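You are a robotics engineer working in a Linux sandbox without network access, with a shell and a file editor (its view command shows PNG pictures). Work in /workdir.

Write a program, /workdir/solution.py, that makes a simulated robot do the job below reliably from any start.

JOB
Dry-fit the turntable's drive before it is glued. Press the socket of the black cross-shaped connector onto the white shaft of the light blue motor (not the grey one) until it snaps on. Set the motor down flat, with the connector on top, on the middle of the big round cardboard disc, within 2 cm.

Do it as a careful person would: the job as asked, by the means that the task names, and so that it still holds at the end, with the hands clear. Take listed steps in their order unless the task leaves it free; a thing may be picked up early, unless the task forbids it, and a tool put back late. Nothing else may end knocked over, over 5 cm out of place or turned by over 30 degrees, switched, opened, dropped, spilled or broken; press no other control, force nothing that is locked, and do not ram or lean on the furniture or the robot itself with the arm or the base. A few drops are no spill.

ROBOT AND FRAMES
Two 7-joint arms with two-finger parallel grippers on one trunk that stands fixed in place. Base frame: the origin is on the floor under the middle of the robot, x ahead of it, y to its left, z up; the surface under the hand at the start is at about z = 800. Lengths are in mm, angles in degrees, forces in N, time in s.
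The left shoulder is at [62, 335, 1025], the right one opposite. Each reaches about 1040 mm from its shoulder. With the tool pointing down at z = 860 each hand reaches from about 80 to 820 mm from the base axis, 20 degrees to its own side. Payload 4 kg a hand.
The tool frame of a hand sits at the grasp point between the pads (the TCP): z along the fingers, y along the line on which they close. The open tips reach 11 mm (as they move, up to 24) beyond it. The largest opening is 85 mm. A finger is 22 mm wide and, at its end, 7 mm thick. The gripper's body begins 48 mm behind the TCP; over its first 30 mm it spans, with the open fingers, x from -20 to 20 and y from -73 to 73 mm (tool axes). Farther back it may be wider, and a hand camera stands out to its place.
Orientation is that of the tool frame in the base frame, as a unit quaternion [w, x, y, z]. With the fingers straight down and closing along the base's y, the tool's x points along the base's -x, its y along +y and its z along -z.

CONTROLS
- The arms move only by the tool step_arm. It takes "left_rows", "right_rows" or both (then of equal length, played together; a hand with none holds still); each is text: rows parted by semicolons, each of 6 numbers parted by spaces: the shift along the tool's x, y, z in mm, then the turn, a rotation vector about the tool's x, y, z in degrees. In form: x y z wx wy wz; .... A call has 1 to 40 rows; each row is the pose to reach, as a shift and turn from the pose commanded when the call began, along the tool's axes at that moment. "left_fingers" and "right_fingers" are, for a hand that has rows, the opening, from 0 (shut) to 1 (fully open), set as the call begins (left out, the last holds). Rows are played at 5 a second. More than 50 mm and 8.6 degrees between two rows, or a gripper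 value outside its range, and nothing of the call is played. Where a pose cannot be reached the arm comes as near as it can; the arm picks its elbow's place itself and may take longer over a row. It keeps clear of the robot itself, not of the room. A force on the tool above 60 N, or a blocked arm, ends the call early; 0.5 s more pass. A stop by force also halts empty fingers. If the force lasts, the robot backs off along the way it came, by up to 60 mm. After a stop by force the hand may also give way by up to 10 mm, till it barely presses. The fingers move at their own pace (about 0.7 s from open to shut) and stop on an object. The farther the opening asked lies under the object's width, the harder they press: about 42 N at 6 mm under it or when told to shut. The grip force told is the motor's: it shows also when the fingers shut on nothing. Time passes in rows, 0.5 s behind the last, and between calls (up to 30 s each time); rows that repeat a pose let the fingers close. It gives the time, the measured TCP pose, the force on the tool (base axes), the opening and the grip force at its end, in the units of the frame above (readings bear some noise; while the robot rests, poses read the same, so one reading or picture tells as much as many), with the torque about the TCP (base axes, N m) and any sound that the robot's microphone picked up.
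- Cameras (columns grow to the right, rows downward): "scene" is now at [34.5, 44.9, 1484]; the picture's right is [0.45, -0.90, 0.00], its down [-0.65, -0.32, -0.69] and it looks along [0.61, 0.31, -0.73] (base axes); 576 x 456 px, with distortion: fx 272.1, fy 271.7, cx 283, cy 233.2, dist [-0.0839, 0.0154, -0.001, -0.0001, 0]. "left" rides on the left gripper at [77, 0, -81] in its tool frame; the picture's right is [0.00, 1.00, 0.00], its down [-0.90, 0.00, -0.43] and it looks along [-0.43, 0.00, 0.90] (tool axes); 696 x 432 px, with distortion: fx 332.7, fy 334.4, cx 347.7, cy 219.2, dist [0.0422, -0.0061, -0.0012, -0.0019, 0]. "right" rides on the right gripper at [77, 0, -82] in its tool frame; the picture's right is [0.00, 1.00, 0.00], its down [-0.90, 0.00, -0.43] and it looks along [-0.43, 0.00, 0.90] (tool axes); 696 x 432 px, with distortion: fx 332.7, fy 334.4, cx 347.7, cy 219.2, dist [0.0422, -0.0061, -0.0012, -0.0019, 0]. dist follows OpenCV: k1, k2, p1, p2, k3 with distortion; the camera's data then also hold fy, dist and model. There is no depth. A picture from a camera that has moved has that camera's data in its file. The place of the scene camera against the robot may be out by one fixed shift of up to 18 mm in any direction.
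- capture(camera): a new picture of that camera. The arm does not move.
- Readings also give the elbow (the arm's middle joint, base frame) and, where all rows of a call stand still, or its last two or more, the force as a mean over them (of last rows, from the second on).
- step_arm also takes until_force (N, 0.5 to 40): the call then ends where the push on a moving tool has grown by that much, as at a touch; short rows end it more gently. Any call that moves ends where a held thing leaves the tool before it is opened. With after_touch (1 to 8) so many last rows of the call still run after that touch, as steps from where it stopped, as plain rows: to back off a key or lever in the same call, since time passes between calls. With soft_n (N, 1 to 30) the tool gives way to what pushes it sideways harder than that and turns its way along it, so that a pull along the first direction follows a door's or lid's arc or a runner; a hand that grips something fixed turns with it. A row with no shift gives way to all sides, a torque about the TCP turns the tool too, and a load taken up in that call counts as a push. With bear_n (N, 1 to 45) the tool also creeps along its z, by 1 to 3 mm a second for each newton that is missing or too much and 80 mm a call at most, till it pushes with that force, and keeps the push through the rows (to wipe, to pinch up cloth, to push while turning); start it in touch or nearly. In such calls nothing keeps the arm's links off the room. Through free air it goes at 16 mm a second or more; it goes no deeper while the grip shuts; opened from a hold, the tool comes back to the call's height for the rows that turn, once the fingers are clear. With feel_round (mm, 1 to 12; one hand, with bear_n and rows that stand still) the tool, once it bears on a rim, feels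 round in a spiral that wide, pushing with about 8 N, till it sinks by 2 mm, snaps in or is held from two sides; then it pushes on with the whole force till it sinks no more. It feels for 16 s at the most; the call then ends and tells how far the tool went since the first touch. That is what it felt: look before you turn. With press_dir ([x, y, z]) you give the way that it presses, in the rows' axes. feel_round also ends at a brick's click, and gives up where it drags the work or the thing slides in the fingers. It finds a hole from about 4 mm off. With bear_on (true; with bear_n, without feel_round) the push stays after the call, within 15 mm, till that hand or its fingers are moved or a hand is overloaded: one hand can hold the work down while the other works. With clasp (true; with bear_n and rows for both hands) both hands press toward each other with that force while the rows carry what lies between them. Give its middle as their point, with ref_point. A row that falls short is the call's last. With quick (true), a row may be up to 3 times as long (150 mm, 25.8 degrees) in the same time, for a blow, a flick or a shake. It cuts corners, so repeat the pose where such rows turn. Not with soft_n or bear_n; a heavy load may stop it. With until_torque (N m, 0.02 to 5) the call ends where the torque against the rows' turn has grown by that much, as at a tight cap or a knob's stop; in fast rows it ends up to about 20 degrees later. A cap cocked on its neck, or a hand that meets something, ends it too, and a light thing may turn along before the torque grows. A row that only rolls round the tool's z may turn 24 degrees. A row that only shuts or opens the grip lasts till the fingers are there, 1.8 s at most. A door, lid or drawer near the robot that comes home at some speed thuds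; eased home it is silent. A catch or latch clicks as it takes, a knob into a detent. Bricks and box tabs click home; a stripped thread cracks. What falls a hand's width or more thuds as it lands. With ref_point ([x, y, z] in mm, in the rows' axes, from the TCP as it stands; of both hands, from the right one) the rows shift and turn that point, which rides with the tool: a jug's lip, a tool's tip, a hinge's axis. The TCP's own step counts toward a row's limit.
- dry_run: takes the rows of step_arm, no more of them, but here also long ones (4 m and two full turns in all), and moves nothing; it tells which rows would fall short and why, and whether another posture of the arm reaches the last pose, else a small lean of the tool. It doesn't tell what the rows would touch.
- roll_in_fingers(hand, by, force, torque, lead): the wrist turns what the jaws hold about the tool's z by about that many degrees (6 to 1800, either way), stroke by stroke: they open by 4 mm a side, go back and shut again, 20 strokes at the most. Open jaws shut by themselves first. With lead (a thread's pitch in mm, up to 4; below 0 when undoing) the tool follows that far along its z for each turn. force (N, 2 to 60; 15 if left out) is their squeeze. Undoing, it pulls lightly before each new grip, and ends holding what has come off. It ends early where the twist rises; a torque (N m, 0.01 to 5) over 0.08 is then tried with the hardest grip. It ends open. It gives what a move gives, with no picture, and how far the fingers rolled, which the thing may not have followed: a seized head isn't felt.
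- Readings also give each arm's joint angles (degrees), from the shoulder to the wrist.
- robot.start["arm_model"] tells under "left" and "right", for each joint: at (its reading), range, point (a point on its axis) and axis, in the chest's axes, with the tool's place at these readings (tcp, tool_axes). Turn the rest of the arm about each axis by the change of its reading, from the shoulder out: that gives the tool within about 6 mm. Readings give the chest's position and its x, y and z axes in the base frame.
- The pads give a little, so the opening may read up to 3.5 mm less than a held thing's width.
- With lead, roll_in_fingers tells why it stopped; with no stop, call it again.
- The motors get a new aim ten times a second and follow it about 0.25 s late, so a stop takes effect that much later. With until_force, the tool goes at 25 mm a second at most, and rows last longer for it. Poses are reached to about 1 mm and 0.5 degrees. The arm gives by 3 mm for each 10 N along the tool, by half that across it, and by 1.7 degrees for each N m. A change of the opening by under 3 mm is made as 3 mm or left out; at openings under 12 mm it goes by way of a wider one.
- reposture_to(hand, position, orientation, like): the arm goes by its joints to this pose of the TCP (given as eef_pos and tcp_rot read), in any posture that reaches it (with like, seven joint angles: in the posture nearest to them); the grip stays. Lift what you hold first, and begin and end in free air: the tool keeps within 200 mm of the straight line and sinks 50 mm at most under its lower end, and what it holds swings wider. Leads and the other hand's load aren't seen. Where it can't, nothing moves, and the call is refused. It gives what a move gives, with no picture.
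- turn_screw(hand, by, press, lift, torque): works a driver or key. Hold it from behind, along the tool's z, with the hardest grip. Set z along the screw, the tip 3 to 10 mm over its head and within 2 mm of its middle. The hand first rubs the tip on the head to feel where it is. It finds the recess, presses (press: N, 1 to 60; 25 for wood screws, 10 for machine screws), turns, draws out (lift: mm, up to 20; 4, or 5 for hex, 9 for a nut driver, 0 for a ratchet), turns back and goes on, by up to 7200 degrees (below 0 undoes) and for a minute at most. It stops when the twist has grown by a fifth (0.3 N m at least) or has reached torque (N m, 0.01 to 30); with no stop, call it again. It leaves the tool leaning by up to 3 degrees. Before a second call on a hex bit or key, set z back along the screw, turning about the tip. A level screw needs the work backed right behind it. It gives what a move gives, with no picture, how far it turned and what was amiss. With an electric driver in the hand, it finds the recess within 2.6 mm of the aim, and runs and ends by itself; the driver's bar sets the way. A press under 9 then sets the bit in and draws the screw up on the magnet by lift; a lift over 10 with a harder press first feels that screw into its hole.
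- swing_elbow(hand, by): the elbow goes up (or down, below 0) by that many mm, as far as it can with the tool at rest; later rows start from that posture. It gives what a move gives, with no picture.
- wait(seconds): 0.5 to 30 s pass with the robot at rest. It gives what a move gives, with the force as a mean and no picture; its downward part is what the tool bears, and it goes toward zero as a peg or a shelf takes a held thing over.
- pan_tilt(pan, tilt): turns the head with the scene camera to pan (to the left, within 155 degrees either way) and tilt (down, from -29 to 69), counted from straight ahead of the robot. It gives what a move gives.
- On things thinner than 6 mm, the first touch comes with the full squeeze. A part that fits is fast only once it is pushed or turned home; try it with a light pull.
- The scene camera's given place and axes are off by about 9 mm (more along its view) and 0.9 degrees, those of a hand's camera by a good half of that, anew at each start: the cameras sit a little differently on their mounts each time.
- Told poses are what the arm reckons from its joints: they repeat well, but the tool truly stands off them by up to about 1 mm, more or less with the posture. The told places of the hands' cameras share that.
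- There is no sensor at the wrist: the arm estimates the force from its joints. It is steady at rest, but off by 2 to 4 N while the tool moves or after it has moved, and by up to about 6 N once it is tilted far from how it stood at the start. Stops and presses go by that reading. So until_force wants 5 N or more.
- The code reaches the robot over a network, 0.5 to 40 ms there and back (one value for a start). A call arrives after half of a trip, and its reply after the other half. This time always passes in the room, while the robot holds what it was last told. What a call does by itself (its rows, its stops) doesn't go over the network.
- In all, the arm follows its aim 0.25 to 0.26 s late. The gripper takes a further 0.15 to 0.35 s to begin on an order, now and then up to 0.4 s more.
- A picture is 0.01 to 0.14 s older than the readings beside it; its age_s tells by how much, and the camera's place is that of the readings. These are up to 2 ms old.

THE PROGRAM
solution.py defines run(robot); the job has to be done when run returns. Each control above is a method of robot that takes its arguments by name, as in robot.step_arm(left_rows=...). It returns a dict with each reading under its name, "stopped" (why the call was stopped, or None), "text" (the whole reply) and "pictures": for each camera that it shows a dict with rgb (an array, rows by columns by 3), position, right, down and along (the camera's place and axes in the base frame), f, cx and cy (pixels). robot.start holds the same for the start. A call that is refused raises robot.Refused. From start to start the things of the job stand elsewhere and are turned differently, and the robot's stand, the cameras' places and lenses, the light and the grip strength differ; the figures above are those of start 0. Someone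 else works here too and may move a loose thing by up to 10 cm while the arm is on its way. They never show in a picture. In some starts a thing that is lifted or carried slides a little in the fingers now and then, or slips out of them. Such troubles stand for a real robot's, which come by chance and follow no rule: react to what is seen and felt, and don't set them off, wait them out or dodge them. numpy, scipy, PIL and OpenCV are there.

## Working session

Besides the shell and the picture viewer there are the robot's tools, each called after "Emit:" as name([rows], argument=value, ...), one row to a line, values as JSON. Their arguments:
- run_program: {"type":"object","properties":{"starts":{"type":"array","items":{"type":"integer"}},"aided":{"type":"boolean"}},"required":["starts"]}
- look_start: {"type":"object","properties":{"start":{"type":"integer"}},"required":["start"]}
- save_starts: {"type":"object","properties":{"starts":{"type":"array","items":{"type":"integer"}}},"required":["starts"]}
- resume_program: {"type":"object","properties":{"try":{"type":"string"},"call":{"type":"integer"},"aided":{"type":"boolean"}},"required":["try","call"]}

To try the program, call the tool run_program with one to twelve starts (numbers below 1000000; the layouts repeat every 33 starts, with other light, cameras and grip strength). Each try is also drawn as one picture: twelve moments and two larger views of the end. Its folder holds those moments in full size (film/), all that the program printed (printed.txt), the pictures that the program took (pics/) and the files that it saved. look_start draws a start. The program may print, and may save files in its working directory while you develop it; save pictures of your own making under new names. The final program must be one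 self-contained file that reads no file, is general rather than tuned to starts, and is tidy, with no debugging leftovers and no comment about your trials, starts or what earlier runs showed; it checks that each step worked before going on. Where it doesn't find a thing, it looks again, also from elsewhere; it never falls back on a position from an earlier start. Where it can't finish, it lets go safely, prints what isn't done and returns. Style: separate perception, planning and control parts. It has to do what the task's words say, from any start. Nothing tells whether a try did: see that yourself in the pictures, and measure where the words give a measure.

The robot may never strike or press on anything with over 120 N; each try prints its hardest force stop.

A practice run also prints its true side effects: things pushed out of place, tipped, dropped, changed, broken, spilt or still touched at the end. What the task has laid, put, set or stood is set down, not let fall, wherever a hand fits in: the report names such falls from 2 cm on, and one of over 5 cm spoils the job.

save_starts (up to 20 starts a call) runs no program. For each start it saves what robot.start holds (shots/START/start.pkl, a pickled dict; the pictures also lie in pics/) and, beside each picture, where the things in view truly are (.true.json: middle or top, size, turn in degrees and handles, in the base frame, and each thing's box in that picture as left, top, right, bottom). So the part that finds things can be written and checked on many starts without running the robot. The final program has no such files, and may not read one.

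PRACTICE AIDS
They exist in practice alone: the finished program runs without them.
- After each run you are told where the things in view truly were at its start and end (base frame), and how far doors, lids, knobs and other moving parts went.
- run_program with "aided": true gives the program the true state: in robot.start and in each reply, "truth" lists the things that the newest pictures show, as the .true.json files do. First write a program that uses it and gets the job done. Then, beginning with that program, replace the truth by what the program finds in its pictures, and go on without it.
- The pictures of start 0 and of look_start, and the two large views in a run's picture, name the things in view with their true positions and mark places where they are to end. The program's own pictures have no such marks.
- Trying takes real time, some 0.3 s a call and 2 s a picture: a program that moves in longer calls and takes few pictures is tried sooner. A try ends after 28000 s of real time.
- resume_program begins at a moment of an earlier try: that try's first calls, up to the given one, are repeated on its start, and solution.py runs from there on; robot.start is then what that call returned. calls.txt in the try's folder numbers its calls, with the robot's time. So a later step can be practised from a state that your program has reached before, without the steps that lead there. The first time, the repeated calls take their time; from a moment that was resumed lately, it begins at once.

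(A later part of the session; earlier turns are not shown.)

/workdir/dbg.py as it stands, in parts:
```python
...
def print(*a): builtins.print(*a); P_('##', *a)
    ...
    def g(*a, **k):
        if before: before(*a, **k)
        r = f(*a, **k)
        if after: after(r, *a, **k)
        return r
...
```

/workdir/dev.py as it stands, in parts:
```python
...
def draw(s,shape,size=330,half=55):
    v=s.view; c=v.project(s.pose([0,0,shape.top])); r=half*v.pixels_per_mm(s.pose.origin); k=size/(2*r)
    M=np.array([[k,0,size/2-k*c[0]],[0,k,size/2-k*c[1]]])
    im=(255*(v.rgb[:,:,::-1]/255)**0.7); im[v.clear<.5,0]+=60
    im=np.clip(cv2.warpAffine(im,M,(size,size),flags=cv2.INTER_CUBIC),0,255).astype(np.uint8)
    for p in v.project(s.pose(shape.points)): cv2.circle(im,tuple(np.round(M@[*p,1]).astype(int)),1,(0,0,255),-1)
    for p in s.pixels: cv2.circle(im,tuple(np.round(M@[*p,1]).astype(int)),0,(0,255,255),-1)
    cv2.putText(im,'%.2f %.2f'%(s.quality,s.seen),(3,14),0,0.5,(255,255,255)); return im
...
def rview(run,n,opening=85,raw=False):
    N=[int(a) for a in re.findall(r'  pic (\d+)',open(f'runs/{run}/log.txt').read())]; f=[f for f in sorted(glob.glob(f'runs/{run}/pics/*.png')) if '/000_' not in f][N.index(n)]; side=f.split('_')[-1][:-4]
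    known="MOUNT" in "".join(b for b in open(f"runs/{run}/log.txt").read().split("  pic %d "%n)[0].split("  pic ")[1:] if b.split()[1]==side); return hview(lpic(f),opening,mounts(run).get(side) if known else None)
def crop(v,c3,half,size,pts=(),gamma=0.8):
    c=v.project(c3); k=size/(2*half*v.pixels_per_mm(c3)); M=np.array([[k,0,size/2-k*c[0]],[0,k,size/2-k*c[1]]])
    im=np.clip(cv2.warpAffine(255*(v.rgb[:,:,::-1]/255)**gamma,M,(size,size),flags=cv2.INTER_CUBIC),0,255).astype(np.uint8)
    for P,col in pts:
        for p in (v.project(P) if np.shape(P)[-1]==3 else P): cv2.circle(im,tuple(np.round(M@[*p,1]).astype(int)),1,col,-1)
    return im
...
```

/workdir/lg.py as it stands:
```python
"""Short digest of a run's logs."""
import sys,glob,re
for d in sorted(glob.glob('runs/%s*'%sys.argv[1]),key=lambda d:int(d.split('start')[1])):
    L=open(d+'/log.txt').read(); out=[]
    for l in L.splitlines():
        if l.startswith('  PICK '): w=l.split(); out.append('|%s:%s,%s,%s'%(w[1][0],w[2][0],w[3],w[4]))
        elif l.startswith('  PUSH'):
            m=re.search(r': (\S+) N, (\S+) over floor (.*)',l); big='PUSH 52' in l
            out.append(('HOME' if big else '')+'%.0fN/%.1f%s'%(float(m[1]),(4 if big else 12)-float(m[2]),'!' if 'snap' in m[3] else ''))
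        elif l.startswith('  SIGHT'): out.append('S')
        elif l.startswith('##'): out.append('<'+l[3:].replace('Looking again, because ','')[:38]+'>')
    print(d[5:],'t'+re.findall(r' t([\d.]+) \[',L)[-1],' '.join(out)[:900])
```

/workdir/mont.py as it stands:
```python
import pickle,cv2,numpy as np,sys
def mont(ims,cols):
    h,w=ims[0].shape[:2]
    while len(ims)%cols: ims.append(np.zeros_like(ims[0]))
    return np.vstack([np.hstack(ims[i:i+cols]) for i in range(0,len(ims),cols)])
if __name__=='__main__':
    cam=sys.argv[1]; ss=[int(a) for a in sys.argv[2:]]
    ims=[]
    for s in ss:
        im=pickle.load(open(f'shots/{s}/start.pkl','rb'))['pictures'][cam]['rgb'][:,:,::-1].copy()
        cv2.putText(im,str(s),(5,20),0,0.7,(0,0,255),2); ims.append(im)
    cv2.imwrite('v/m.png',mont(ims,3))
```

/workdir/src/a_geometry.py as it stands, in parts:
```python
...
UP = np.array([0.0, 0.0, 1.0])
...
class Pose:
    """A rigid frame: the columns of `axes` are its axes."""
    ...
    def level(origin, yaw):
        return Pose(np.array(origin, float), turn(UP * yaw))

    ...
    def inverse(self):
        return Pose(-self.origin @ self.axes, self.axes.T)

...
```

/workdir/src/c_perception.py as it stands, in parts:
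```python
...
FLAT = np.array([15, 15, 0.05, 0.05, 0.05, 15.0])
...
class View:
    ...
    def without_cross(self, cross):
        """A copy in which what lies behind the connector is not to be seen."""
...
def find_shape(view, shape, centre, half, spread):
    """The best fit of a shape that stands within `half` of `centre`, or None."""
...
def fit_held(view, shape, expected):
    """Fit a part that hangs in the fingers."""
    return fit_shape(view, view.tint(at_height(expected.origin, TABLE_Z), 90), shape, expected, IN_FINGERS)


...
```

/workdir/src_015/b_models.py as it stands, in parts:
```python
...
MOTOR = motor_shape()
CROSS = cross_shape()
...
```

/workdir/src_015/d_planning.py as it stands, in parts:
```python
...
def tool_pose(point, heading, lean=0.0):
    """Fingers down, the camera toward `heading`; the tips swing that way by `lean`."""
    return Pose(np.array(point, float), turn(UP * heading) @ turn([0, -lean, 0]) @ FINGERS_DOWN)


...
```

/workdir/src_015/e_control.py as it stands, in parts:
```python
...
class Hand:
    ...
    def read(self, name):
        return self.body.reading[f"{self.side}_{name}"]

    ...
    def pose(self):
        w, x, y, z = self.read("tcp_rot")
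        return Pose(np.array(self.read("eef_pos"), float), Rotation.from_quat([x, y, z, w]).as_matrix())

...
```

Emit:
run_program(starts=[13,14,15,18,19,20,21,22,23])

```text
start 13: the program ran to its end; ended at 220 s after 178 calls; force stops 1, the hardest at 60 N; side effects: none; picture: runs/016_start13/film.png
truly, at the start (base frame, mm): blue motor shaft middle [427.0, 27.0, 830.0], turned to 0.0 degrees (shut 0.0, open 360.0); blue turntable motor middle [433.0, 6.0, 812.0], turned -76.0 degrees; cardboard disc middle top [750.0, 0.0, 804.0], turned -90.0 degrees; black cross connector middle [496.0, -98.0, 807.0], turned -90.0 degrees; super glue tube middle [649.0, -298.0, 805.0], turned 118.0 degrees; super glue tube cap middle [676.0, -284.0, 806.0], turned 118.0 degrees; pencil middle [675.0, -425.0, 804.0], turned -76.0 degrees; big cardboard offcut middle [645.0, 319.0, 802.0], turned -88.0 degrees; middle black plastic scrap middle [785.0, -288.0, 801.0], turned -115.0 degrees; cardboard disc middle [749.0, 0.0, 804.0], turned -90.0 degrees; long black plastic scrap middle [855.0, -292.0, 801.0], turned -28.0 degrees
truly, at the end (base frame, mm): blue turntable motor middle [743.0, -5.0, 816.0], turned -135.0 degrees; cardboard disc middle top [751.0, 0.0, 804.0], turned -90.0 degrees; small cardboard offcut middle [641.0, -559.0, 802.0], turned 1.0 degrees; big cardboard offcut middle [645.0, 319.0, 802.0], turned -88.0 degrees; pencil middle [675.0, -425.0, 804.0], turned -76.0 degrees; motor lead connector middle [665.0, 616.0, 805.0], turned -32.0 degrees; super glue tube middle [649.0, -298.0, 805.0], turned 118.0 degrees; glue stick in the gun middle [751.0, -663.0, 913.0], slid to 0.0 (shut 0.0, open 72.0); right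 turn button middle [762.0, 459.0, 835.0], turned to -0.0 degrees (shut 0.0, open 90.0); left turn button middle [762.0, 541.0, 835.0], turned to 0.0 degrees (shut 0.0, open 90.0); motor lead middle [628.0, 772.0, 811.0]; glue gun cord middle [649.0, -770.0, 810.0]; plywood display base middle [780.0, 500.0, 816.0], turned 180.0 degrees
truly, parts that move: blue motor shaft turns from 0 (shut) to 360 (open) degrees: 0 at the start, 0 to 0 on the way, -0 at the end; left turn button turns from 0 (shut) to 90 (open) degrees: 0 at the start, 0 to 0 on the way, 0 at the end; right turn button turns from 0 (shut) to 90 (open) degrees: -0 at the start, -0 to -0 on the way, -0 at the end; glue stick in the gun slides from 0 (shut) to 72 (open) mm: 0 at the start, 0 to 0 on the way, 0 at the end; dial turns from 0 (shut) to 355 (open) degrees: 0 at the start, 0 to 0 on the way, 0 at the end; grey motor shaft turns from 0 (shut) to 360 (open) degrees: 0 at the start, 0 to 0 on the way, 0 at the end
Looking again, because the right hand was stopped: stopped in row 1 (right hand): the force on the tool passed its limit at 60 N (the readings are from after the stop); the commanded pose is now the measured one.
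The motor has slid in the fingers: taking it anew.
Done: the connector is snapped on and the motor stands on the disc's middle.

start 14: the program ran to its end; ended at 206 s after 167 calls; force stops 0; side effects: none; picture: runs/016_start14/film.png
truly, at the start (base frame, mm): blue motor shaft middle [471.0, 51.0, 830.0], turned to 0.0 degrees (shut 0.0, open 360.0); blue turntable motor middle [457.0, 34.0, 812.0], turned -127.0 degrees; cardboard disc middle top [750.0, 0.0, 804.0], turned -90.0 degrees; black cross connector middle [496.0, -98.0, 807.0], turned -90.0 degrees; super glue tube middle [649.0, -298.0, 805.0], turned 118.0 degrees; big cardboard offcut middle [645.0, 319.0, 802.0], turned -88.0 degrees; super glue tube cap middle [676.0, -284.0, 806.0], turned 118.0 degrees; cardboard disc middle [749.0, 0.0, 804.0], turned -90.0 degrees; pencil middle [675.0, -425.0, 804.0], turned -76.0 degrees
truly, at the end (base frame, mm): blue turntable motor middle [740.0, -2.0, 816.0], turned -153.0 degrees; cardboard disc middle top [750.0, 0.0, 804.0], turned -90.0 degrees; small cardboard offcut middle [641.0, -559.0, 802.0], turned 1.0 degrees; big cardboard offcut middle [645.0, 319.0, 802.0], turned -88.0 degrees; pencil middle [675.0, -425.0, 804.0], turned -76.0 degrees; motor lead connector middle [665.0, 616.0, 805.0], turned -32.0 degrees; super glue tube middle [649.0, -298.0, 805.0], turned 118.0 degrees; glue stick in the gun middle [751.0, -663.0, 913.0], slid to 0.0 (shut 0.0, open 72.0); motor lead middle [628.0, 772.0, 811.0]; glue gun cord middle [649.0, -770.0, 810.0]; plywood display base middle [780.0, 500.0, 816.0], turned 180.0 degrees
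truly, parts that move: blue motor shaft turns from 0 (shut) to 360 (open) degrees: 0 at the start, 0 to 0 on the way, -0 at the end; left turn button turns from 0 (shut) to 90 (open) degrees: 0 at the start, 0 to 0 on the way, 0 at the end; glue stick in the gun slides from 0 (shut) to 72 (open) mm: 0 at the start, 0 to 0 on the way, 0 at the end; dial turns from 0 (shut) to 355 (open) degrees: 0 at the start, 0 to 0 on the way, 0 at the end; grey motor shaft turns from 0 (shut) to 360 (open) degrees: 0 at the start, 0 to 0 on the way, 0 at the end
Done: the connector is snapped on and the motor stands on the disc's middle.

start 15: the program ran to its end; ended at 144 s after 99 calls; force stops 0; side effects: none; picture: runs/016_start15/film.png
truly, at the start (base frame, mm): blue motor shaft middle [439.0, 73.0, 830.0], turned to 0.0 degrees (shut 0.0, open 360.0); blue turntable motor middle [445.0, 94.0, 812.0], turned 73.0 degrees; cardboard disc middle top [800.0, 0.0, 804.0], turned -90.0 degrees; black cross connector middle [546.0, -98.0, 807.0], turned -90.0 degrees; big cardboard offcut middle [695.0, 319.0, 802.0], turned -88.0 degrees; super glue tube middle [699.0, -298.0, 805.0], turned 118.0 degrees; super glue tube cap middle [726.0, -284.0, 806.0], turned 118.0 degrees; cardboard disc middle [799.0, 1.0, 804.0], turned -90.0 degrees
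truly, at the end (base frame, mm): blue turntable motor middle [794.0, 6.0, 816.0], turned 136.0 degrees; cardboard disc middle top [801.0, 0.0, 804.0], turned -90.0 degrees; small cardboard offcut middle [692.0, -559.0, 802.0], turned 1.0 degrees; big cardboard offcut middle [695.0, 319.0, 802.0], turned -88.0 degrees; pencil middle [725.0, -425.0, 804.0], turned -76.0 degrees; motor lead connector middle [715.0, 616.0, 805.0], turned -32.0 degrees; super glue tube middle [699.0, -298.0, 805.0], turned 118.0 degrees
truly, parts that move: blue motor shaft turns from 0 (shut) to 360 (open) degrees: 0 at the start, 0 to 0 on the way, -0 at the end; dial turns from 0 (shut) to 355 (open) degrees: 0 at the start, 0 to 0 on the way, 0 at the end; grey motor shaft turns from 0 (shut) to 360 (open) degrees: 0 at the start, 0 to 0 on the way, 0 at the end
Done: the connector is snapped on and the motor stands on the disc's middle.

start 18: the program ran to its end; ended at 159 s after 122 calls; force stops 0; side effects: none; picture: runs/016_start18/film.png
truly, at the start (base frame, mm): blue motor shaft middle [443.0, 312.0, 830.0], turned to 0.0 degrees (shut 0.0, open 360.0); blue turntable motor middle [422.0, 315.0, 812.0], turned 172.0 degrees; cardboard disc middle top [800.0, 50.0, 804.0], turned -90.0 degrees; black cross connector middle [546.0, -48.0, 807.0], turned -90.0 degrees; big cardboard offcut middle [695.0, 369.0, 802.0], turned -88.0 degrees; super glue tube middle [699.0, -248.0, 805.0], turned 118.0 degrees
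truly, at the end (base frame, mm): blue turntable motor middle [790.0, 49.0, 816.0], turned -172.0 degrees; cardboard disc middle top [801.0, 50.0, 804.0], turned -90.0 degrees; small cardboard offcut middle [691.0, -509.0, 802.0], turned 1.0 degrees; big cardboard offcut middle [695.0, 369.0, 802.0], turned -88.0 degrees; pencil middle [725.0, -375.0, 804.0], turned -76.0 degrees; motor lead connector middle [715.0, 666.0, 805.0], turned -32.0 degrees; glue stick in the gun middle [801.0, -613.0, 913.0], slid to 0.0 (shut 0.0, open 72.0); glue gun cord middle [699.0, -720.0, 810.0]
truly, parts that move: blue motor shaft turns from 0 (shut) to 360 (open) degrees: 0 at the start, 0 to 0 on the way, -0 at the end; glue stick in the gun slides from 0 (shut) to 72 (open) mm: 0 at the start, 0 to 0 on the way, 0 at the end; right turn button turns from 0 (shut) to 90 (open) degrees: -0 at the start, -0 to -0 on the way, -0 at the end; dial turns from 0 (shut) to 355 (open) degrees: 0 at the start, 0 to 0 on the way, 0 at the end; grey motor shaft turns from 0 (shut) to 360 (open) degrees: 0 at the start, 0 to 0 on the way, 0 at the end
Done: the connector is snapped on and the motor stands on the disc's middle.

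start 19: the program ran to its end; ended at 286 s after 271 calls; force stops 0; side effects: none; picture: runs/016_start19/film.png
truly, at the start (base frame, mm): blue motor shaft middle [446.0, 99.0, 830.0], turned to 0.0 degrees (shut 0.0, open 360.0); blue turntable motor middle [429.0, 85.0, 812.0], turned -140.0 degrees; cardboard disc middle top [800.0, 0.0, 804.0], turned -90.0 degrees; big cardboard offcut middle [695.0, 319.0, 802.0], turned -88.0 degrees; black cross connector middle [546.0, -98.0, 807.0], turned -90.0 degrees; cardboard disc middle [799.0, 1.0, 804.0], turned -90.0 degrees; super glue tube middle [699.0, -298.0, 805.0], turned 118.0 degrees; super glue tube cap middle [726.0, -284.0, 806.0], turned 118.0 degrees
truly, at the end (base frame, mm): blue motor shaft middle [811.0, 7.0, 834.0], turned to -0.0 degrees (shut 0.0, open 360.0); blue turntable motor middle [791.0, -2.0, 816.0], turned -156.0 degrees; cardboard disc middle top [800.0, 0.0, 804.0], turned -90.0 degrees; small cardboard offcut middle [692.0, -559.0, 802.0], turned 1.0 degrees; big cardboard offcut middle [695.0, 319.0, 802.0], turned -88.0 degrees; pencil middle [725.0, -425.0, 804.0], turned -76.0 degrees; motor lead connector middle [715.0, 616.0, 805.0], turned -32.0 degrees; super glue tube middle [699.0, -298.0, 805.0], turned 118.0 degrees
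truly, parts that move: blue motor shaft turns from 0 (shut) to 360 (open) degrees: 0 at the start, 0 to 0 on the way, -0 at the end; dial turns from 0 (shut) to 355 (open) degrees: 0 at the start, 0 to 0 on the way, 0 at the end
Looking again, because the socket did not go onto the shaft.
Done: the connector is snapped on and the motor stands on the disc's middle.

start 20: the program ran to its end; ended at 173 s after 118 calls; force stops 0; side effects: none; picture: runs/016_start20/film.png
truly, at the start (base frame, mm): blue motor shaft middle [466.0, -17.0, 830.0], turned to 0.0 degrees (shut 0.0, open 360.0); blue turntable motor middle [466.0, 5.0, 812.0], turned 90.0 degrees; cardboard disc middle top [750.0, -50.0, 804.0], turned -90.0 degrees; super glue tube middle [649.0, -348.0, 805.0], turned 118.0 degrees; super glue tube cap middle [676.0, -334.0, 806.0], turned 118.0 degrees; big cardboard offcut middle [645.0, 269.0, 802.0], turned -88.0 degrees; black cross connector middle [496.0, -148.0, 807.0], turned -90.0 degrees; pencil middle [675.0, -475.0, 804.0], turned -76.0 degrees; middle black plastic scrap middle [785.0, -338.0, 801.0], turned -115.0 degrees; small cardboard offcut middle [641.0, -609.0, 802.0], turned 1.0 degrees; long black plastic scrap middle [855.0, -342.0, 801.0], turned -28.0 degrees; black test lead middle [864.0, -393.0, 803.0]; black test probe middle [866.0, -412.0, 806.0], turned 177.0 degrees; cardboard disc middle [749.0, -50.0, 804.0], turned -90.0 degrees; multimeter dial middle [879.0, -480.0, 833.0], turned to -48.0 degrees (shut -48.0, open 48.0); multimeter middle [878.0, -480.0, 814.0], turned -90.0 degrees
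truly, at the end (base frame, mm): blue turntable motor middle [745.0, -45.0, 816.0], turned 130.0 degrees; cardboard disc middle top [750.0, -50.0, 804.0], turned -90.0 degrees; small cardboard offcut middle [641.0, -609.0, 802.0], turned 1.0 degrees; pencil middle [675.0, -475.0, 804.0], turned -76.0 degrees; motor lead connector middle [665.0, 566.0, 805.0], turned -32.0 degrees; big cardboard offcut middle [645.0, 269.0, 802.0], turned -88.0 degrees; super glue tube middle [649.0, -348.0, 805.0], turned 118.0 degrees; motor lead middle [628.0, 722.0, 811.0]; glue stick in the gun middle [751.0, -713.0, 913.0], slid to 0.0 (shut 0.0, open 72.0)
truly, parts that move: blue motor shaft turns from 0 (shut) to 360 (open) degrees: 0 at the start, 0 to 0 on the way, 0 at the end; multimeter dial turns from -48 (shut) to 48 (open) degrees: -48 at the start, -48 to -48 on the way, -48 at the end; left turn button turns from 0 (shut) to 90 (open) degrees: 0 at the start, 0 to 0 on the way, 0 at the end; glue stick in the gun slides from 0 (shut) to 72 (open) mm: 0 at the start, 0 to 0 on the way, 0 at the end; dial turns from 0 (shut) to 355 (open) degrees: 0 at the start, 0 to 0 on the way, 0 at the end; grey motor shaft turns from 0 (shut) to 360 (open) degrees: 0 at the start, 0 to 0 on the way, 0 at the end
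Done: the connector is snapped on and the motor stands on the disc's middle.

start 21: the program ran to its end; ended at 162 s after 119 calls; force stops 0; side effects: none; picture: runs/016_start21/film.png
truly, at the start (base frame, mm): blue motor shaft middle [532.0, -17.0, 830.0], turned to 0.0 degrees (shut 0.0, open 360.0); blue turntable motor middle [530.0, 4.0, 812.0], turned 95.0 degrees; cardboard disc middle top [800.0, -50.0, 804.0], turned -90.0 degrees; black cross connector middle [546.0, -148.0, 807.0], turned -90.0 degrees; super glue tube middle [699.0, -348.0, 805.0], turned 118.0 degrees; super glue tube cap middle [726.0, -334.0, 806.0], turned 118.0 degrees; big cardboard offcut middle [695.0, 269.0, 802.0], turned -88.0 degrees; pencil middle [725.0, -475.0, 804.0], turned -76.0 degrees
truly, at the end (base frame, mm): blue turntable motor middle [793.0, -47.0, 816.0], turned 153.0 degrees; cardboard disc middle top [800.0, -50.0, 804.0], turned -90.0 degrees; small cardboard offcut middle [691.0, -609.0, 802.0], turned 1.0 degrees; big cardboard offcut middle [695.0, 269.0, 802.0], turned -88.0 degrees; motor lead connector middle [715.0, 566.0, 805.0], turned -32.0 degrees; pencil middle [725.0, -475.0, 804.0], turned -76.0 degrees; super glue tube middle [699.0, -348.0, 805.0], turned 118.0 degrees; motor lead middle [678.0, 722.0, 811.0]
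truly, parts that move: blue motor shaft turns from 0 (shut) to 360 (open) degrees: 0 at the start, 0 to 0 on the way, -0 at the end; dial turns from 0 (shut) to 355 (open) degrees: 0 at the start, 0 to 0 on the way, 0 at the end; grey motor shaft turns from 0 (shut) to 360 (open) degrees: 0 at the start, 0 to 0 on the way, 0 at the end
Done: the connector is snapped on and the motor stands on the disc's middle.

start 22: the program ran to its end; ended at 205 s after 146 calls; force stops 0; side effects: none; picture: runs/016_start22/film.png
truly, at the start (base frame, mm): blue motor shaft middle [542.0, 140.0, 830.0], turned to 0.0 degrees (shut 0.0, open 360.0); blue turntable motor middle [564.0, 138.0, 812.0], turned -5.0 degrees; cardboard disc middle top [800.0, 0.0, 804.0], turned -90.0 degrees; black cross connector middle [546.0, -98.0, 807.0], turned -90.0 degrees; super glue tube middle [699.0, -298.0, 805.0], turned 118.0 degrees; super glue tube cap middle [726.0, -284.0, 806.0], turned 118.0 degrees; big cardboard offcut middle [695.0, 319.0, 802.0], turned -88.0 degrees
truly, at the end (base frame, mm): blue turntable motor middle [791.0, -2.0, 816.0], turned -155.0 degrees; cardboard disc middle top [801.0, 0.0, 804.0], turned -90.0 degrees; small cardboard offcut middle [691.0, -559.0, 802.0], turned 1.0 degrees; big cardboard offcut middle [695.0, 319.0, 802.0], turned -88.0 degrees; motor lead connector middle [715.0, 616.0, 805.0], turned -32.0 degrees; pencil middle [725.0, -425.0, 804.0], turned -76.0 degrees; super glue tube middle [699.0, -298.0, 805.0], turned 118.0 degrees
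truly, parts that move: blue motor shaft turns from 0 (shut) to 360 (open) degrees: 0 at the start, 0 to 0 on the way, -0 at the end; right turn button turns from 0 (shut) to 90 (open) degrees: -0 at the start, -0 to -0 on the way, -0 at the end; dial turns from 0 (shut) to 355 (open) degrees: 0 at the start, 0 to 0 on the way, 0 at the end; grey motor shaft turns from 0 (shut) to 360 (open) degrees: 0 at the start, 0 to 0 on the way, 0 at the end
Done: the connector is snapped on and the motor stands on the disc's middle.

start 23: the program ran to its end; ended at 146 s after 116 calls; force stops 0; side effects: none; picture: runs/016_start23/film.png
truly, at the start (base frame, mm): blue motor shaft middle [622.0, 326.0, 830.0], turned to 0.0 degrees (shut 0.0, open 360.0); blue turntable motor middle [601.0, 331.0, 812.0], turned 167.0 degrees; cardboard disc middle top [850.0, 0.0, 804.0], turned -90.0 degrees; black cross connector middle [596.0, -98.0, 807.0], turned -90.0 degrees; big cardboard offcut middle [745.0, 319.0, 802.0], turned -88.0 degrees
truly, at the end (base frame, mm): blue turntable motor middle [841.0, 2.0, 816.0], turned 156.0 degrees; cardboard disc middle top [850.0, 0.0, 804.0], turned -90.0 degrees; small cardboard offcut middle [741.0, -559.0, 802.0], turned 1.0 degrees; big cardboard offcut middle [745.0, 319.0, 802.0], turned -88.0 degrees
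truly, parts that move: blue motor shaft turns from 0 (shut) to 360 (open) degrees: 0 at the start, 0 to 0 on the way, -0 at the end; right turn button turns from 0 (shut) to 90 (open) degrees: -0 at the start, -0 to -0 on the way, -0 at the end; left turn button turns from 0 (shut) to 90 (open) degrees: 0 at the start, 0 to 0 on the way, 0 at the end; dial turns from 0 (shut) to 355 (open) degrees: 0 at the start, 0 to 0 on the way, 0 at the end; grey motor shaft turns from 0 (shut) to 360 (open) degrees: 0 at the start, 0 to 0 on the way, 0 at the end
Done: the connector is snapped on and the motor stands on the disc's middle.
```

```bash
cd /workdir; python lg.py 016; python - <<'EOF'
import re
from dev import *
ims=[]
for s in (13,14,15,18,19,20,21,22,23):
    run=f'016_start{s}'; L=open(f'runs/{run}/log.txt').read(); blk=L.split('  pic ')[-1]; n=int(blk.split()[0]); print(s,re.findall('FIND.*',blk)[-1][30:170])
    c=np.array(re.findall(r"-> \('\[(.*?)\]",blk)[-1].split(),float); ims.append(crop(rview(run,n),c+UP*20,65,300))
cv2.imwrite('v/m.png',mont(ims,5))
EOF
```

```text
016_start13 t220.3 |c:l,h47,l0 S 16N/0.1 S 15N/2.8 21N/4.6 <the right hand was stopped: stopped in> HOME54N/0.5 |m:r,h-180,l15 <The motor has slid in the fingers: tak> |m:r,h-180,l15 <Done: the connector is snapped on and >
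016_start14 t205.9 |c:r,h137,l0 S 17N/-0.1 S 17N/-0.2 S 15N/-0.4 S 15N/-0.5 S 15N/3.7 21N/4.5 HOME22N/0.6! |m:r,h-180,l15 <Done: the connector is snapped on and >
016_start15 t144.4 |c:r,h47,l0 S 16N/5.8 14N/9.3! |m:l,h-180,l25 <Done: the connector is snapped on and >
016_start18 t159.0 |c:l,h137,l0 S 18N/4.7 22N/6.7 HOME18N/-1.6! |m:r,h-180,l25 <Done: the connector is snapped on and >
016_start19 t286.1 |c:r,h137,l0 S 16N/0.0 S 17N/-1.2 S 15N/-0.8 S 16N/-1.3 S 16N/-0.7 S 17N/-1.2 S 18N/-1.0 S 17N/-1.6 S 14N/-1.3 <the socket did not go onto the shaft.> |c:r,h137,l0 S 15N/-0.8 S 17N/-0.8 S 16N/3.4 19N/3.8 HOME30N/-0.7! |m:r,h-180,l25 <Done: the connector is snapped on and >
016_start20 t172.5 |c:l,h-43,l0 S 15N/4.4 21N/5.2 HOME24N/-0.3! |m:l,h-180,l20 <Done: the connector is snapped on and >
016_start21 t161.9 |c:r,h47,l0 S 16N/4.3 22N/5.1 HOME31N/0.3! |m:l,h-180,l25 <Done: the connector is snapped on and >
016_start22 t205.4 |c:l,h47,l0 S 15N/4.4 19N/4.8 HOME17N/0.2! |m:l,h0,l0 |m:r,h-180,l25 <Done: the connector is snapped on and >
016_start23 t146.3 |c:l,h137,l0 S 14N/3.8 20N/4.3 HOME21N/-0.6! |m:l,h-180,l30 <Done: the connector is snapped on and >
13  -> ('[747.5   0.7 803.5] yaw -134.6 tilt 0.2', 'q0.83 s0.49', '[-13.8   0.3  27. ] yaw 0.7 tilt 0.2', 'blue 0.33')
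14  -> ('[746.9   1.5 804. ] yaw -153.3 tilt 0.2', 'q0.86 s0.53', '[-13.8   0.3  25.8] yaw 1.4 tilt 0.2', 'blue 0.26')
15  -> ('[799.1   0.4 802.3] yaw 135.5 tilt 0.1', 'q0.85 s0.52', '[-13.9   0.   27.1] yaw 0.1 tilt 0.2', 'blue 0.25')
18  -> ('[797.3  48.7 803.1] yaw -171.2 tilt 0.5', 'q0.84 s0.59', '[-13.6   0.1  27.9] yaw 0.9 tilt 0.4', 'blue 0.30')
19  -> ('[799.1   1.1 804.9] yaw -156.2 tilt 0.9', 'q0.86 s0.53', '[-13.6   0.1  26.5] yaw 1.3 tilt 0.6', 'blue 0.34')
20  -> ('[749.9 -49.6 803.8] yaw 130.5 tilt 0.3', 'q0.85 s0.52', '[-13.9  -0.   26.6] yaw -0.7 tilt 0.1', 'blue 0.29')
21  -> ('[799.5 -49.6 803.7] yaw 152.5 tilt 0.4', 'q0.84 s0.61', '[-13.6  -0.   26. ] yaw -0.5 tilt 0.2', 'blue 0.30')
22  -> ('[797.8   0.9 803.6] yaw -154.0 tilt 0.7', 'q0.86 s0.54', '[-13.8   0.1  26. ] yaw -0.5 tilt 0.5', 'blue 0.31')
23  -> ('[847.7  -1.  805.5] yaw 156.1 tilt 1.0', 'q0.84 s0.61', '[-13.7  -0.   25. ] yaw 0.7 tilt 0.5', 'blue 0.28')
```

View /workdir/v/m.png

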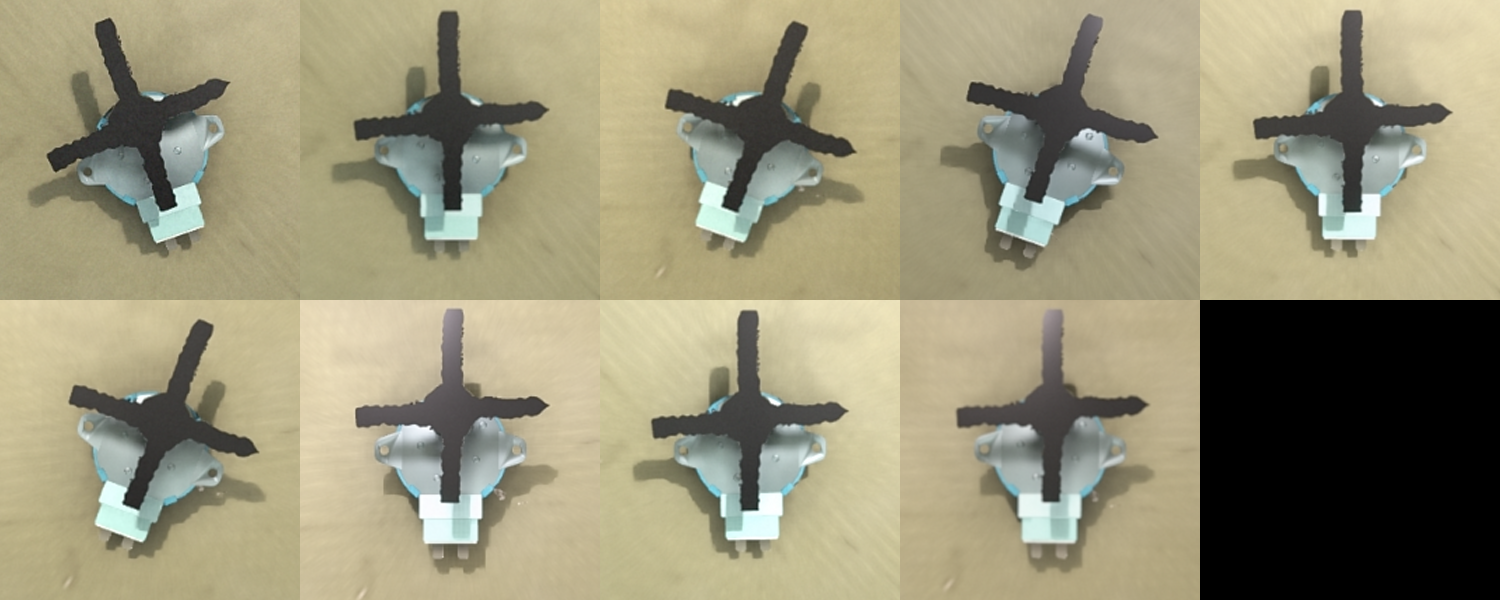

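```bash
cd /workdir && grep -v "^     fit" runs/016_start13/log.txt | grep -B22 -A3 "## Looking again, because the right hand was" | cut -c1-150; grep "SIGHT\|MOUNT\|PICKED\|HELD" runs/016_start19/log.txt | head -30 | cut -c1-170
```

```text
  MOUNT [5.9, -1.73, 3.31, 0.53, 0.12, 0.01] [430.4  12.2 800.1] yaw -75.7 tilt 0.1 0.35
    73 R t106.4 [427.   25.6 884.5] h44 l0.1 F [-0.5, -1.3, -0.2] op 85.3 j7 -21.5   
  pic 74 right
  FIND motor [430.4  12.2 800.1] -> ('[430.4  12.7 800.2] yaw -75.9 tilt 0.6', 'q0.89 s0.39', '[-13.5   0.3  31.3] yaw 0.2 tilt 0.1', 'blue 0.26')
    75 R t108.7 [427.1  25.5 884.5] h44 l0.1 F [-0.5, -1.2, -0.2] op 0.0 j7 -21.4   
    76 R t109.7 [426.4  25.9 877. ] h44 l0.1 F [0.0, -0.6, -1.1] op 0.0 j7 -21.8   
    77 R t110.4 [426.7  25.7 874.7] h44 l0.1 F [-0.7, 0.6, 1.1] op 0.0 j7 -21.8   
    78 R t111.1 [426.7  25.9 872.4] h44 l0.1 F [-0.7, -0.8, 0.3] op 0.0 j7 -21.9   
    79 R t111.8 [426.8  26.  869.8] h44 l0.1 F [-0.7, -0.9, -0.1] op 0.0 j7 -22.0   
    80 R t112.5 [426.7  26.2 869. ] h44 l0.1 F [-0.6, -1.6, 0.4] op 0.0 j7 -22.1   
    81 R t113.2 [426.8  26.3 869. ] h44 l0.1 F [-1.1, -2.2, 3.8] op 0.0 j7 -22.1   
    82 R t113.9 [426.7  26.3 868.9] h44 l0.1 F [-1.6, -2.9, 7.5] op 0.0 j7 -22.1   
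    83 R t114.6 [426.7  26.4 868.9] h44 l0.3 F [-2.4, -3.9, 11.2] op 0.0 j7 -22.1   
    84 R t115.3 [426.6  26.7 868.8] h44 l0.2 F [-3.2, -4.6, 14.7] op 0.0 j7 -22.2   
    85 R t116.0 [426.5  26.7 868.8] h44 l0.3 F [-3.5, -4.2, 18.0] op 0.0 j7 -22.2   
    86 R t116.7 [426.4  26.8 868.7] h44 l0.3 F [-4.3, -4.7, 21.1] op 0.0 j7 -22.2   
    87 R t117.5 [426.5  26.9 868.4] h44 l0.3 F [-6.5, -5.9, 24.9] op 0.0 j7 -22.1   
    88 R t118.2 [426.4  27.  868.3] h44 l0.4 F [-5.4, -6.2, 28.5] op 0.0 j7 -22.3   
    89 R t118.9 [426.4  27.  868. ] h44 l0.4 F [-6.0, -7.3, 31.8] op 0.0 j7 -22.3   
    90 R t119.6 [426.4  27.  867.8] h44 l0.4 F [-6.4, -7.5, 33.8] op 0.0 j7 -22.3   
    91 R t120.3 [426.5  27.  867.5] h44 l0.5 F [-7.0, -8.5, 37.1] op 0.0 j7 -22.4   
    92 R t121.4 [426.5  26.7 863.4] h44 l0.3 F [-0.9, -1.9, 1.4] op 0.0 j7 -22.3  stopped in row 1 (right hand): the force on the tool passed its limi
## Looking again, because the right hand was stopped: stopped in row 1 (right hand): the force on the tool passed its limit at 60 N (the readings are 
    93 R t122.7 [426.9  27.3 862.7] h44 l0.3 F [-0.5, -0.1, -0.2] op 51.7 j7 -22.3   {'stops so far': '1, the hardest at 60 N'}
    94 R t123.8 [427.3  27.  884.3] h44 l0.3 F [-1.4, -0.3, -0.4] op 51.7 j7 -21.2   {'stops so far': '1, the hardest at 60 N'}
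ADVANCE
  MOUNT [-0.25, -1.27, 17.19, -0.14, 0.2, 0.01] [545.9 -99.9 800.2] yaw -90.1 tilt 0.1 0.31
  PICKED 29.6
  HELD connector [-0.4  0.4  0.3] yaw -0.1 tilt 0.4 q0.70 s0.37
  SIGHT [436.   90.6 800. ] yaw -140.3 tilt 0.0 moved [-5.7  4.5  0. ] held [ 0.1 -0.5 25.6] change [-0.4  0.4  0.3] yaw -0.1 tilt 0.4
  HELD connector [-0.5 -0.9  0.4] yaw -1.0 tilt 1.6 q0.70 s0.37
  SIGHT [435.6  89.6 800. ] yaw -141.2 tilt 0.0 moved [-0.3 -1.1  0. ] held [-0.1 -1.5 25.2] change [-0.5 -0.9  0.4] yaw -1.0 tilt 1.6
  HELD connector [-0.  -0.2 -0.3] yaw -0.4 tilt 1.0 q0.77 s0.36
  SIGHT [435.6  89.7 800. ] yaw -141.2 tilt 0.0 moved [-0.1  0.   0. ] held [-0.3 -1.7 25.5] change [-0.  -0.2 -0.3] yaw -0.4 tilt 1.0
  HELD connector [-0.1  0.2  0.2] yaw -0.5 tilt 0.9 q0.78 s0.37
  SIGHT [435.9  89.7 800. ] yaw -141.2 tilt 0.0 moved [0.3 0.  0. ] held [-0.1 -1.6 25.3] change [-0.1  0.2  0.2] yaw -0.5 tilt 0.9
  HELD connector [-0.1 -0.3 -0.3] yaw -0.1 tilt 0.1 q0.73 s0.37
  SIGHT [436.2  90.1 800. ] yaw -141.2 tilt 0.0 moved [0.2 0.5 0. ] held [-0.2 -1.9 25.6] change [-0.1 -0.3 -0.3] yaw -0.1 tilt 0.1
  HELD connector [-0.2  0.1  0.5] yaw 0.1 tilt 0.1 q0.75 s0.37
  SIGHT [436.2  90.2 800. ] yaw -141.2 tilt 0.0 moved [0. 0. 0.] held [ 0.  -1.9 25.1] change [-0.2  0.1  0.5] yaw 0.1 tilt 0.1
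  HELD connector [ 0.4  0.  -0.4] yaw 0.4 tilt 0.5 q0.76 s0.37
  SIGHT [436.2  90.3 800. ] yaw -141.2 tilt 0.0 moved [0.  0.2 0. ] held [-0.3 -1.6 25.5] change [ 0.4  0.  -0.4] yaw 0.4 tilt 0.5
  HELD connector [-0.4  0.1  0.6] yaw 0.0 tilt 0.8 q0.77 s0.36
  SIGHT [436.3  90.6 800. ] yaw -141.2 tilt 0.0 moved [0.  0.2 0. ] held [ 0.1 -1.7 24.9] change [-0.4  0.1  0.6] yaw 0.0 tilt 0.8
  HELD connector [ 0.  -0.3 -0.5] yaw -0.3 tilt 1.0 q0.73 s0.37
  SIGHT [436.5  90.7 800. ] yaw -141.2 tilt 0.0 moved [0.2 0.1 0. ] held [-0.1 -1.9 25.4] change [ 0.  -0.3 -0.5] yaw -0.3 tilt 1.0
  PICKED 29.6
  HELD connector [-1.5 -1.1  0.5] yaw -0.7 tilt 1.5 q0.73 s0.37
  SIGHT [436.6  90.6 800. ] yaw -141.3 tilt 0.0 moved [-0.1 -0.4  0. ] held [-0.3 -1.  26.1] change [-1.5 -1.1  0.5] yaw -0.7 tilt 1.5
  HELD connector [-0.3 -0.2  0. ] yaw -0.6 tilt 1.0 q0.73 s0.37
  SIGHT [436.7  90.9 800. ] yaw -141.2 tilt 0.0 moved [0.1 0.3 0. ] held [-0.2 -1.3 26. ] change [-0.3 -0.2  0. ] yaw -0.6 tilt 1.0
  HELD connector [-0.2  0.3 -0. ] yaw 0.6 tilt 0.6 q0.71 s0.37
  SIGHT [437.   90.9 800. ] yaw -141.1 tilt 0.0 moved [ 0.2 -0.   0. ] held [ 0.1 -1.2 26. ] change [-0.2  0.3 -0. ] yaw 0.6 tilt 0.6
  PICKED 26.8
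  HELD connector [-0.3  0.   1.4] yaw 0.9 tilt 1.1 q0.83 s0.89
  HELD connector [ 0.1 -0.3 -0. ] yaw 0.1 tilt 0.2 q0.86 s0.89
```

```bash
cd /workdir && grep " 92 R" runs/016_start13/log.txt | cut -c150-400; cat > t10.py <<'EOF'
"""Sighting pictures: held cross and motor fits."""
from dev import *
import sys
def sights(run):
    L=open(f'runs/{run}/log.txt').read().split('  pic '); out=[]; h=None
    for prev,blk in zip(L,L[1:]):
        m=re.findall(r'PICK connector (\w+) h(\S+)',prev)
        if m: side,h=m[-1][0],float(m[-1][1])
        if '  SIGHT' in blk:
            n=int(blk.split()[0]); op=float(re.findall(r' op ([\d.]+)',prev)[-1]); m=re.search(r'SIGHT \[(.*?)\] yaw (\S+).*held \[(.*?)\]',blk)
            push=re.findall(r'PUSH 1\d: (\S+) N, (\S+) over',blk)
            out.append(dict(run=run,n=n,op=op,h=h,side=side,motor=Pose.level(np.array(m[1].split(),float),float(m[2])),held=np.array(m[3].split(),float),depth=12-float(push[0][1]) if push else None,blk=blk))
    return out
if __name__=='__main__':
    ims=[]
    for a in sys.argv[1:]:
        r,s,k=a.split(':'); S=sights(f'{r}_start{s}')[int(k)]; v=rview(S['run'],S['n'],S['op']); g=tool_pose(UP*26,S['h'])
        c=fit_held(v,CROSS,v.tool@g.inverse()); m=find_shape(v.without_cross(c.pose),MOTOR,S['motor'].origin,20,FLAT)
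        print(a,S['depth'],(v.tool.inverse()@c.pose).origin,Rotation.from_matrix((v.tool.inverse()@c.pose@g).axes).as_rotvec(degrees=True))
        ims+=[draw(c,CROSS,400,36),draw(m,MOTOR,400,45)]
    cv2.imwrite('v/m.png',mont(ims,4))
EOF
python t10.py 016:19:0 016:19:3 016:14:0 016:21:0
```

```text
it at 60 N (the readings are from after the stop); the commande {'heard': 'snap', 'stops so far': '1, the hardest at 60 N'}
016:19:0 0.0 [ 1.63  1.16 25.52] [-0.62  2.34 -1.9 ]
016:19:3 -1.3000000000000007 [-0.2  -0.88 25.52] [ 2.43 -1.05  1.21]
016:14:0 -0.09999999999999964 [-0.28 -0.23 25.96] [ 0.04 -0.64 -0.1 ]
016:21:0 4.3 [ 0.15 -0.06 26.27] [-0.34 -0.28 -0.14]
```

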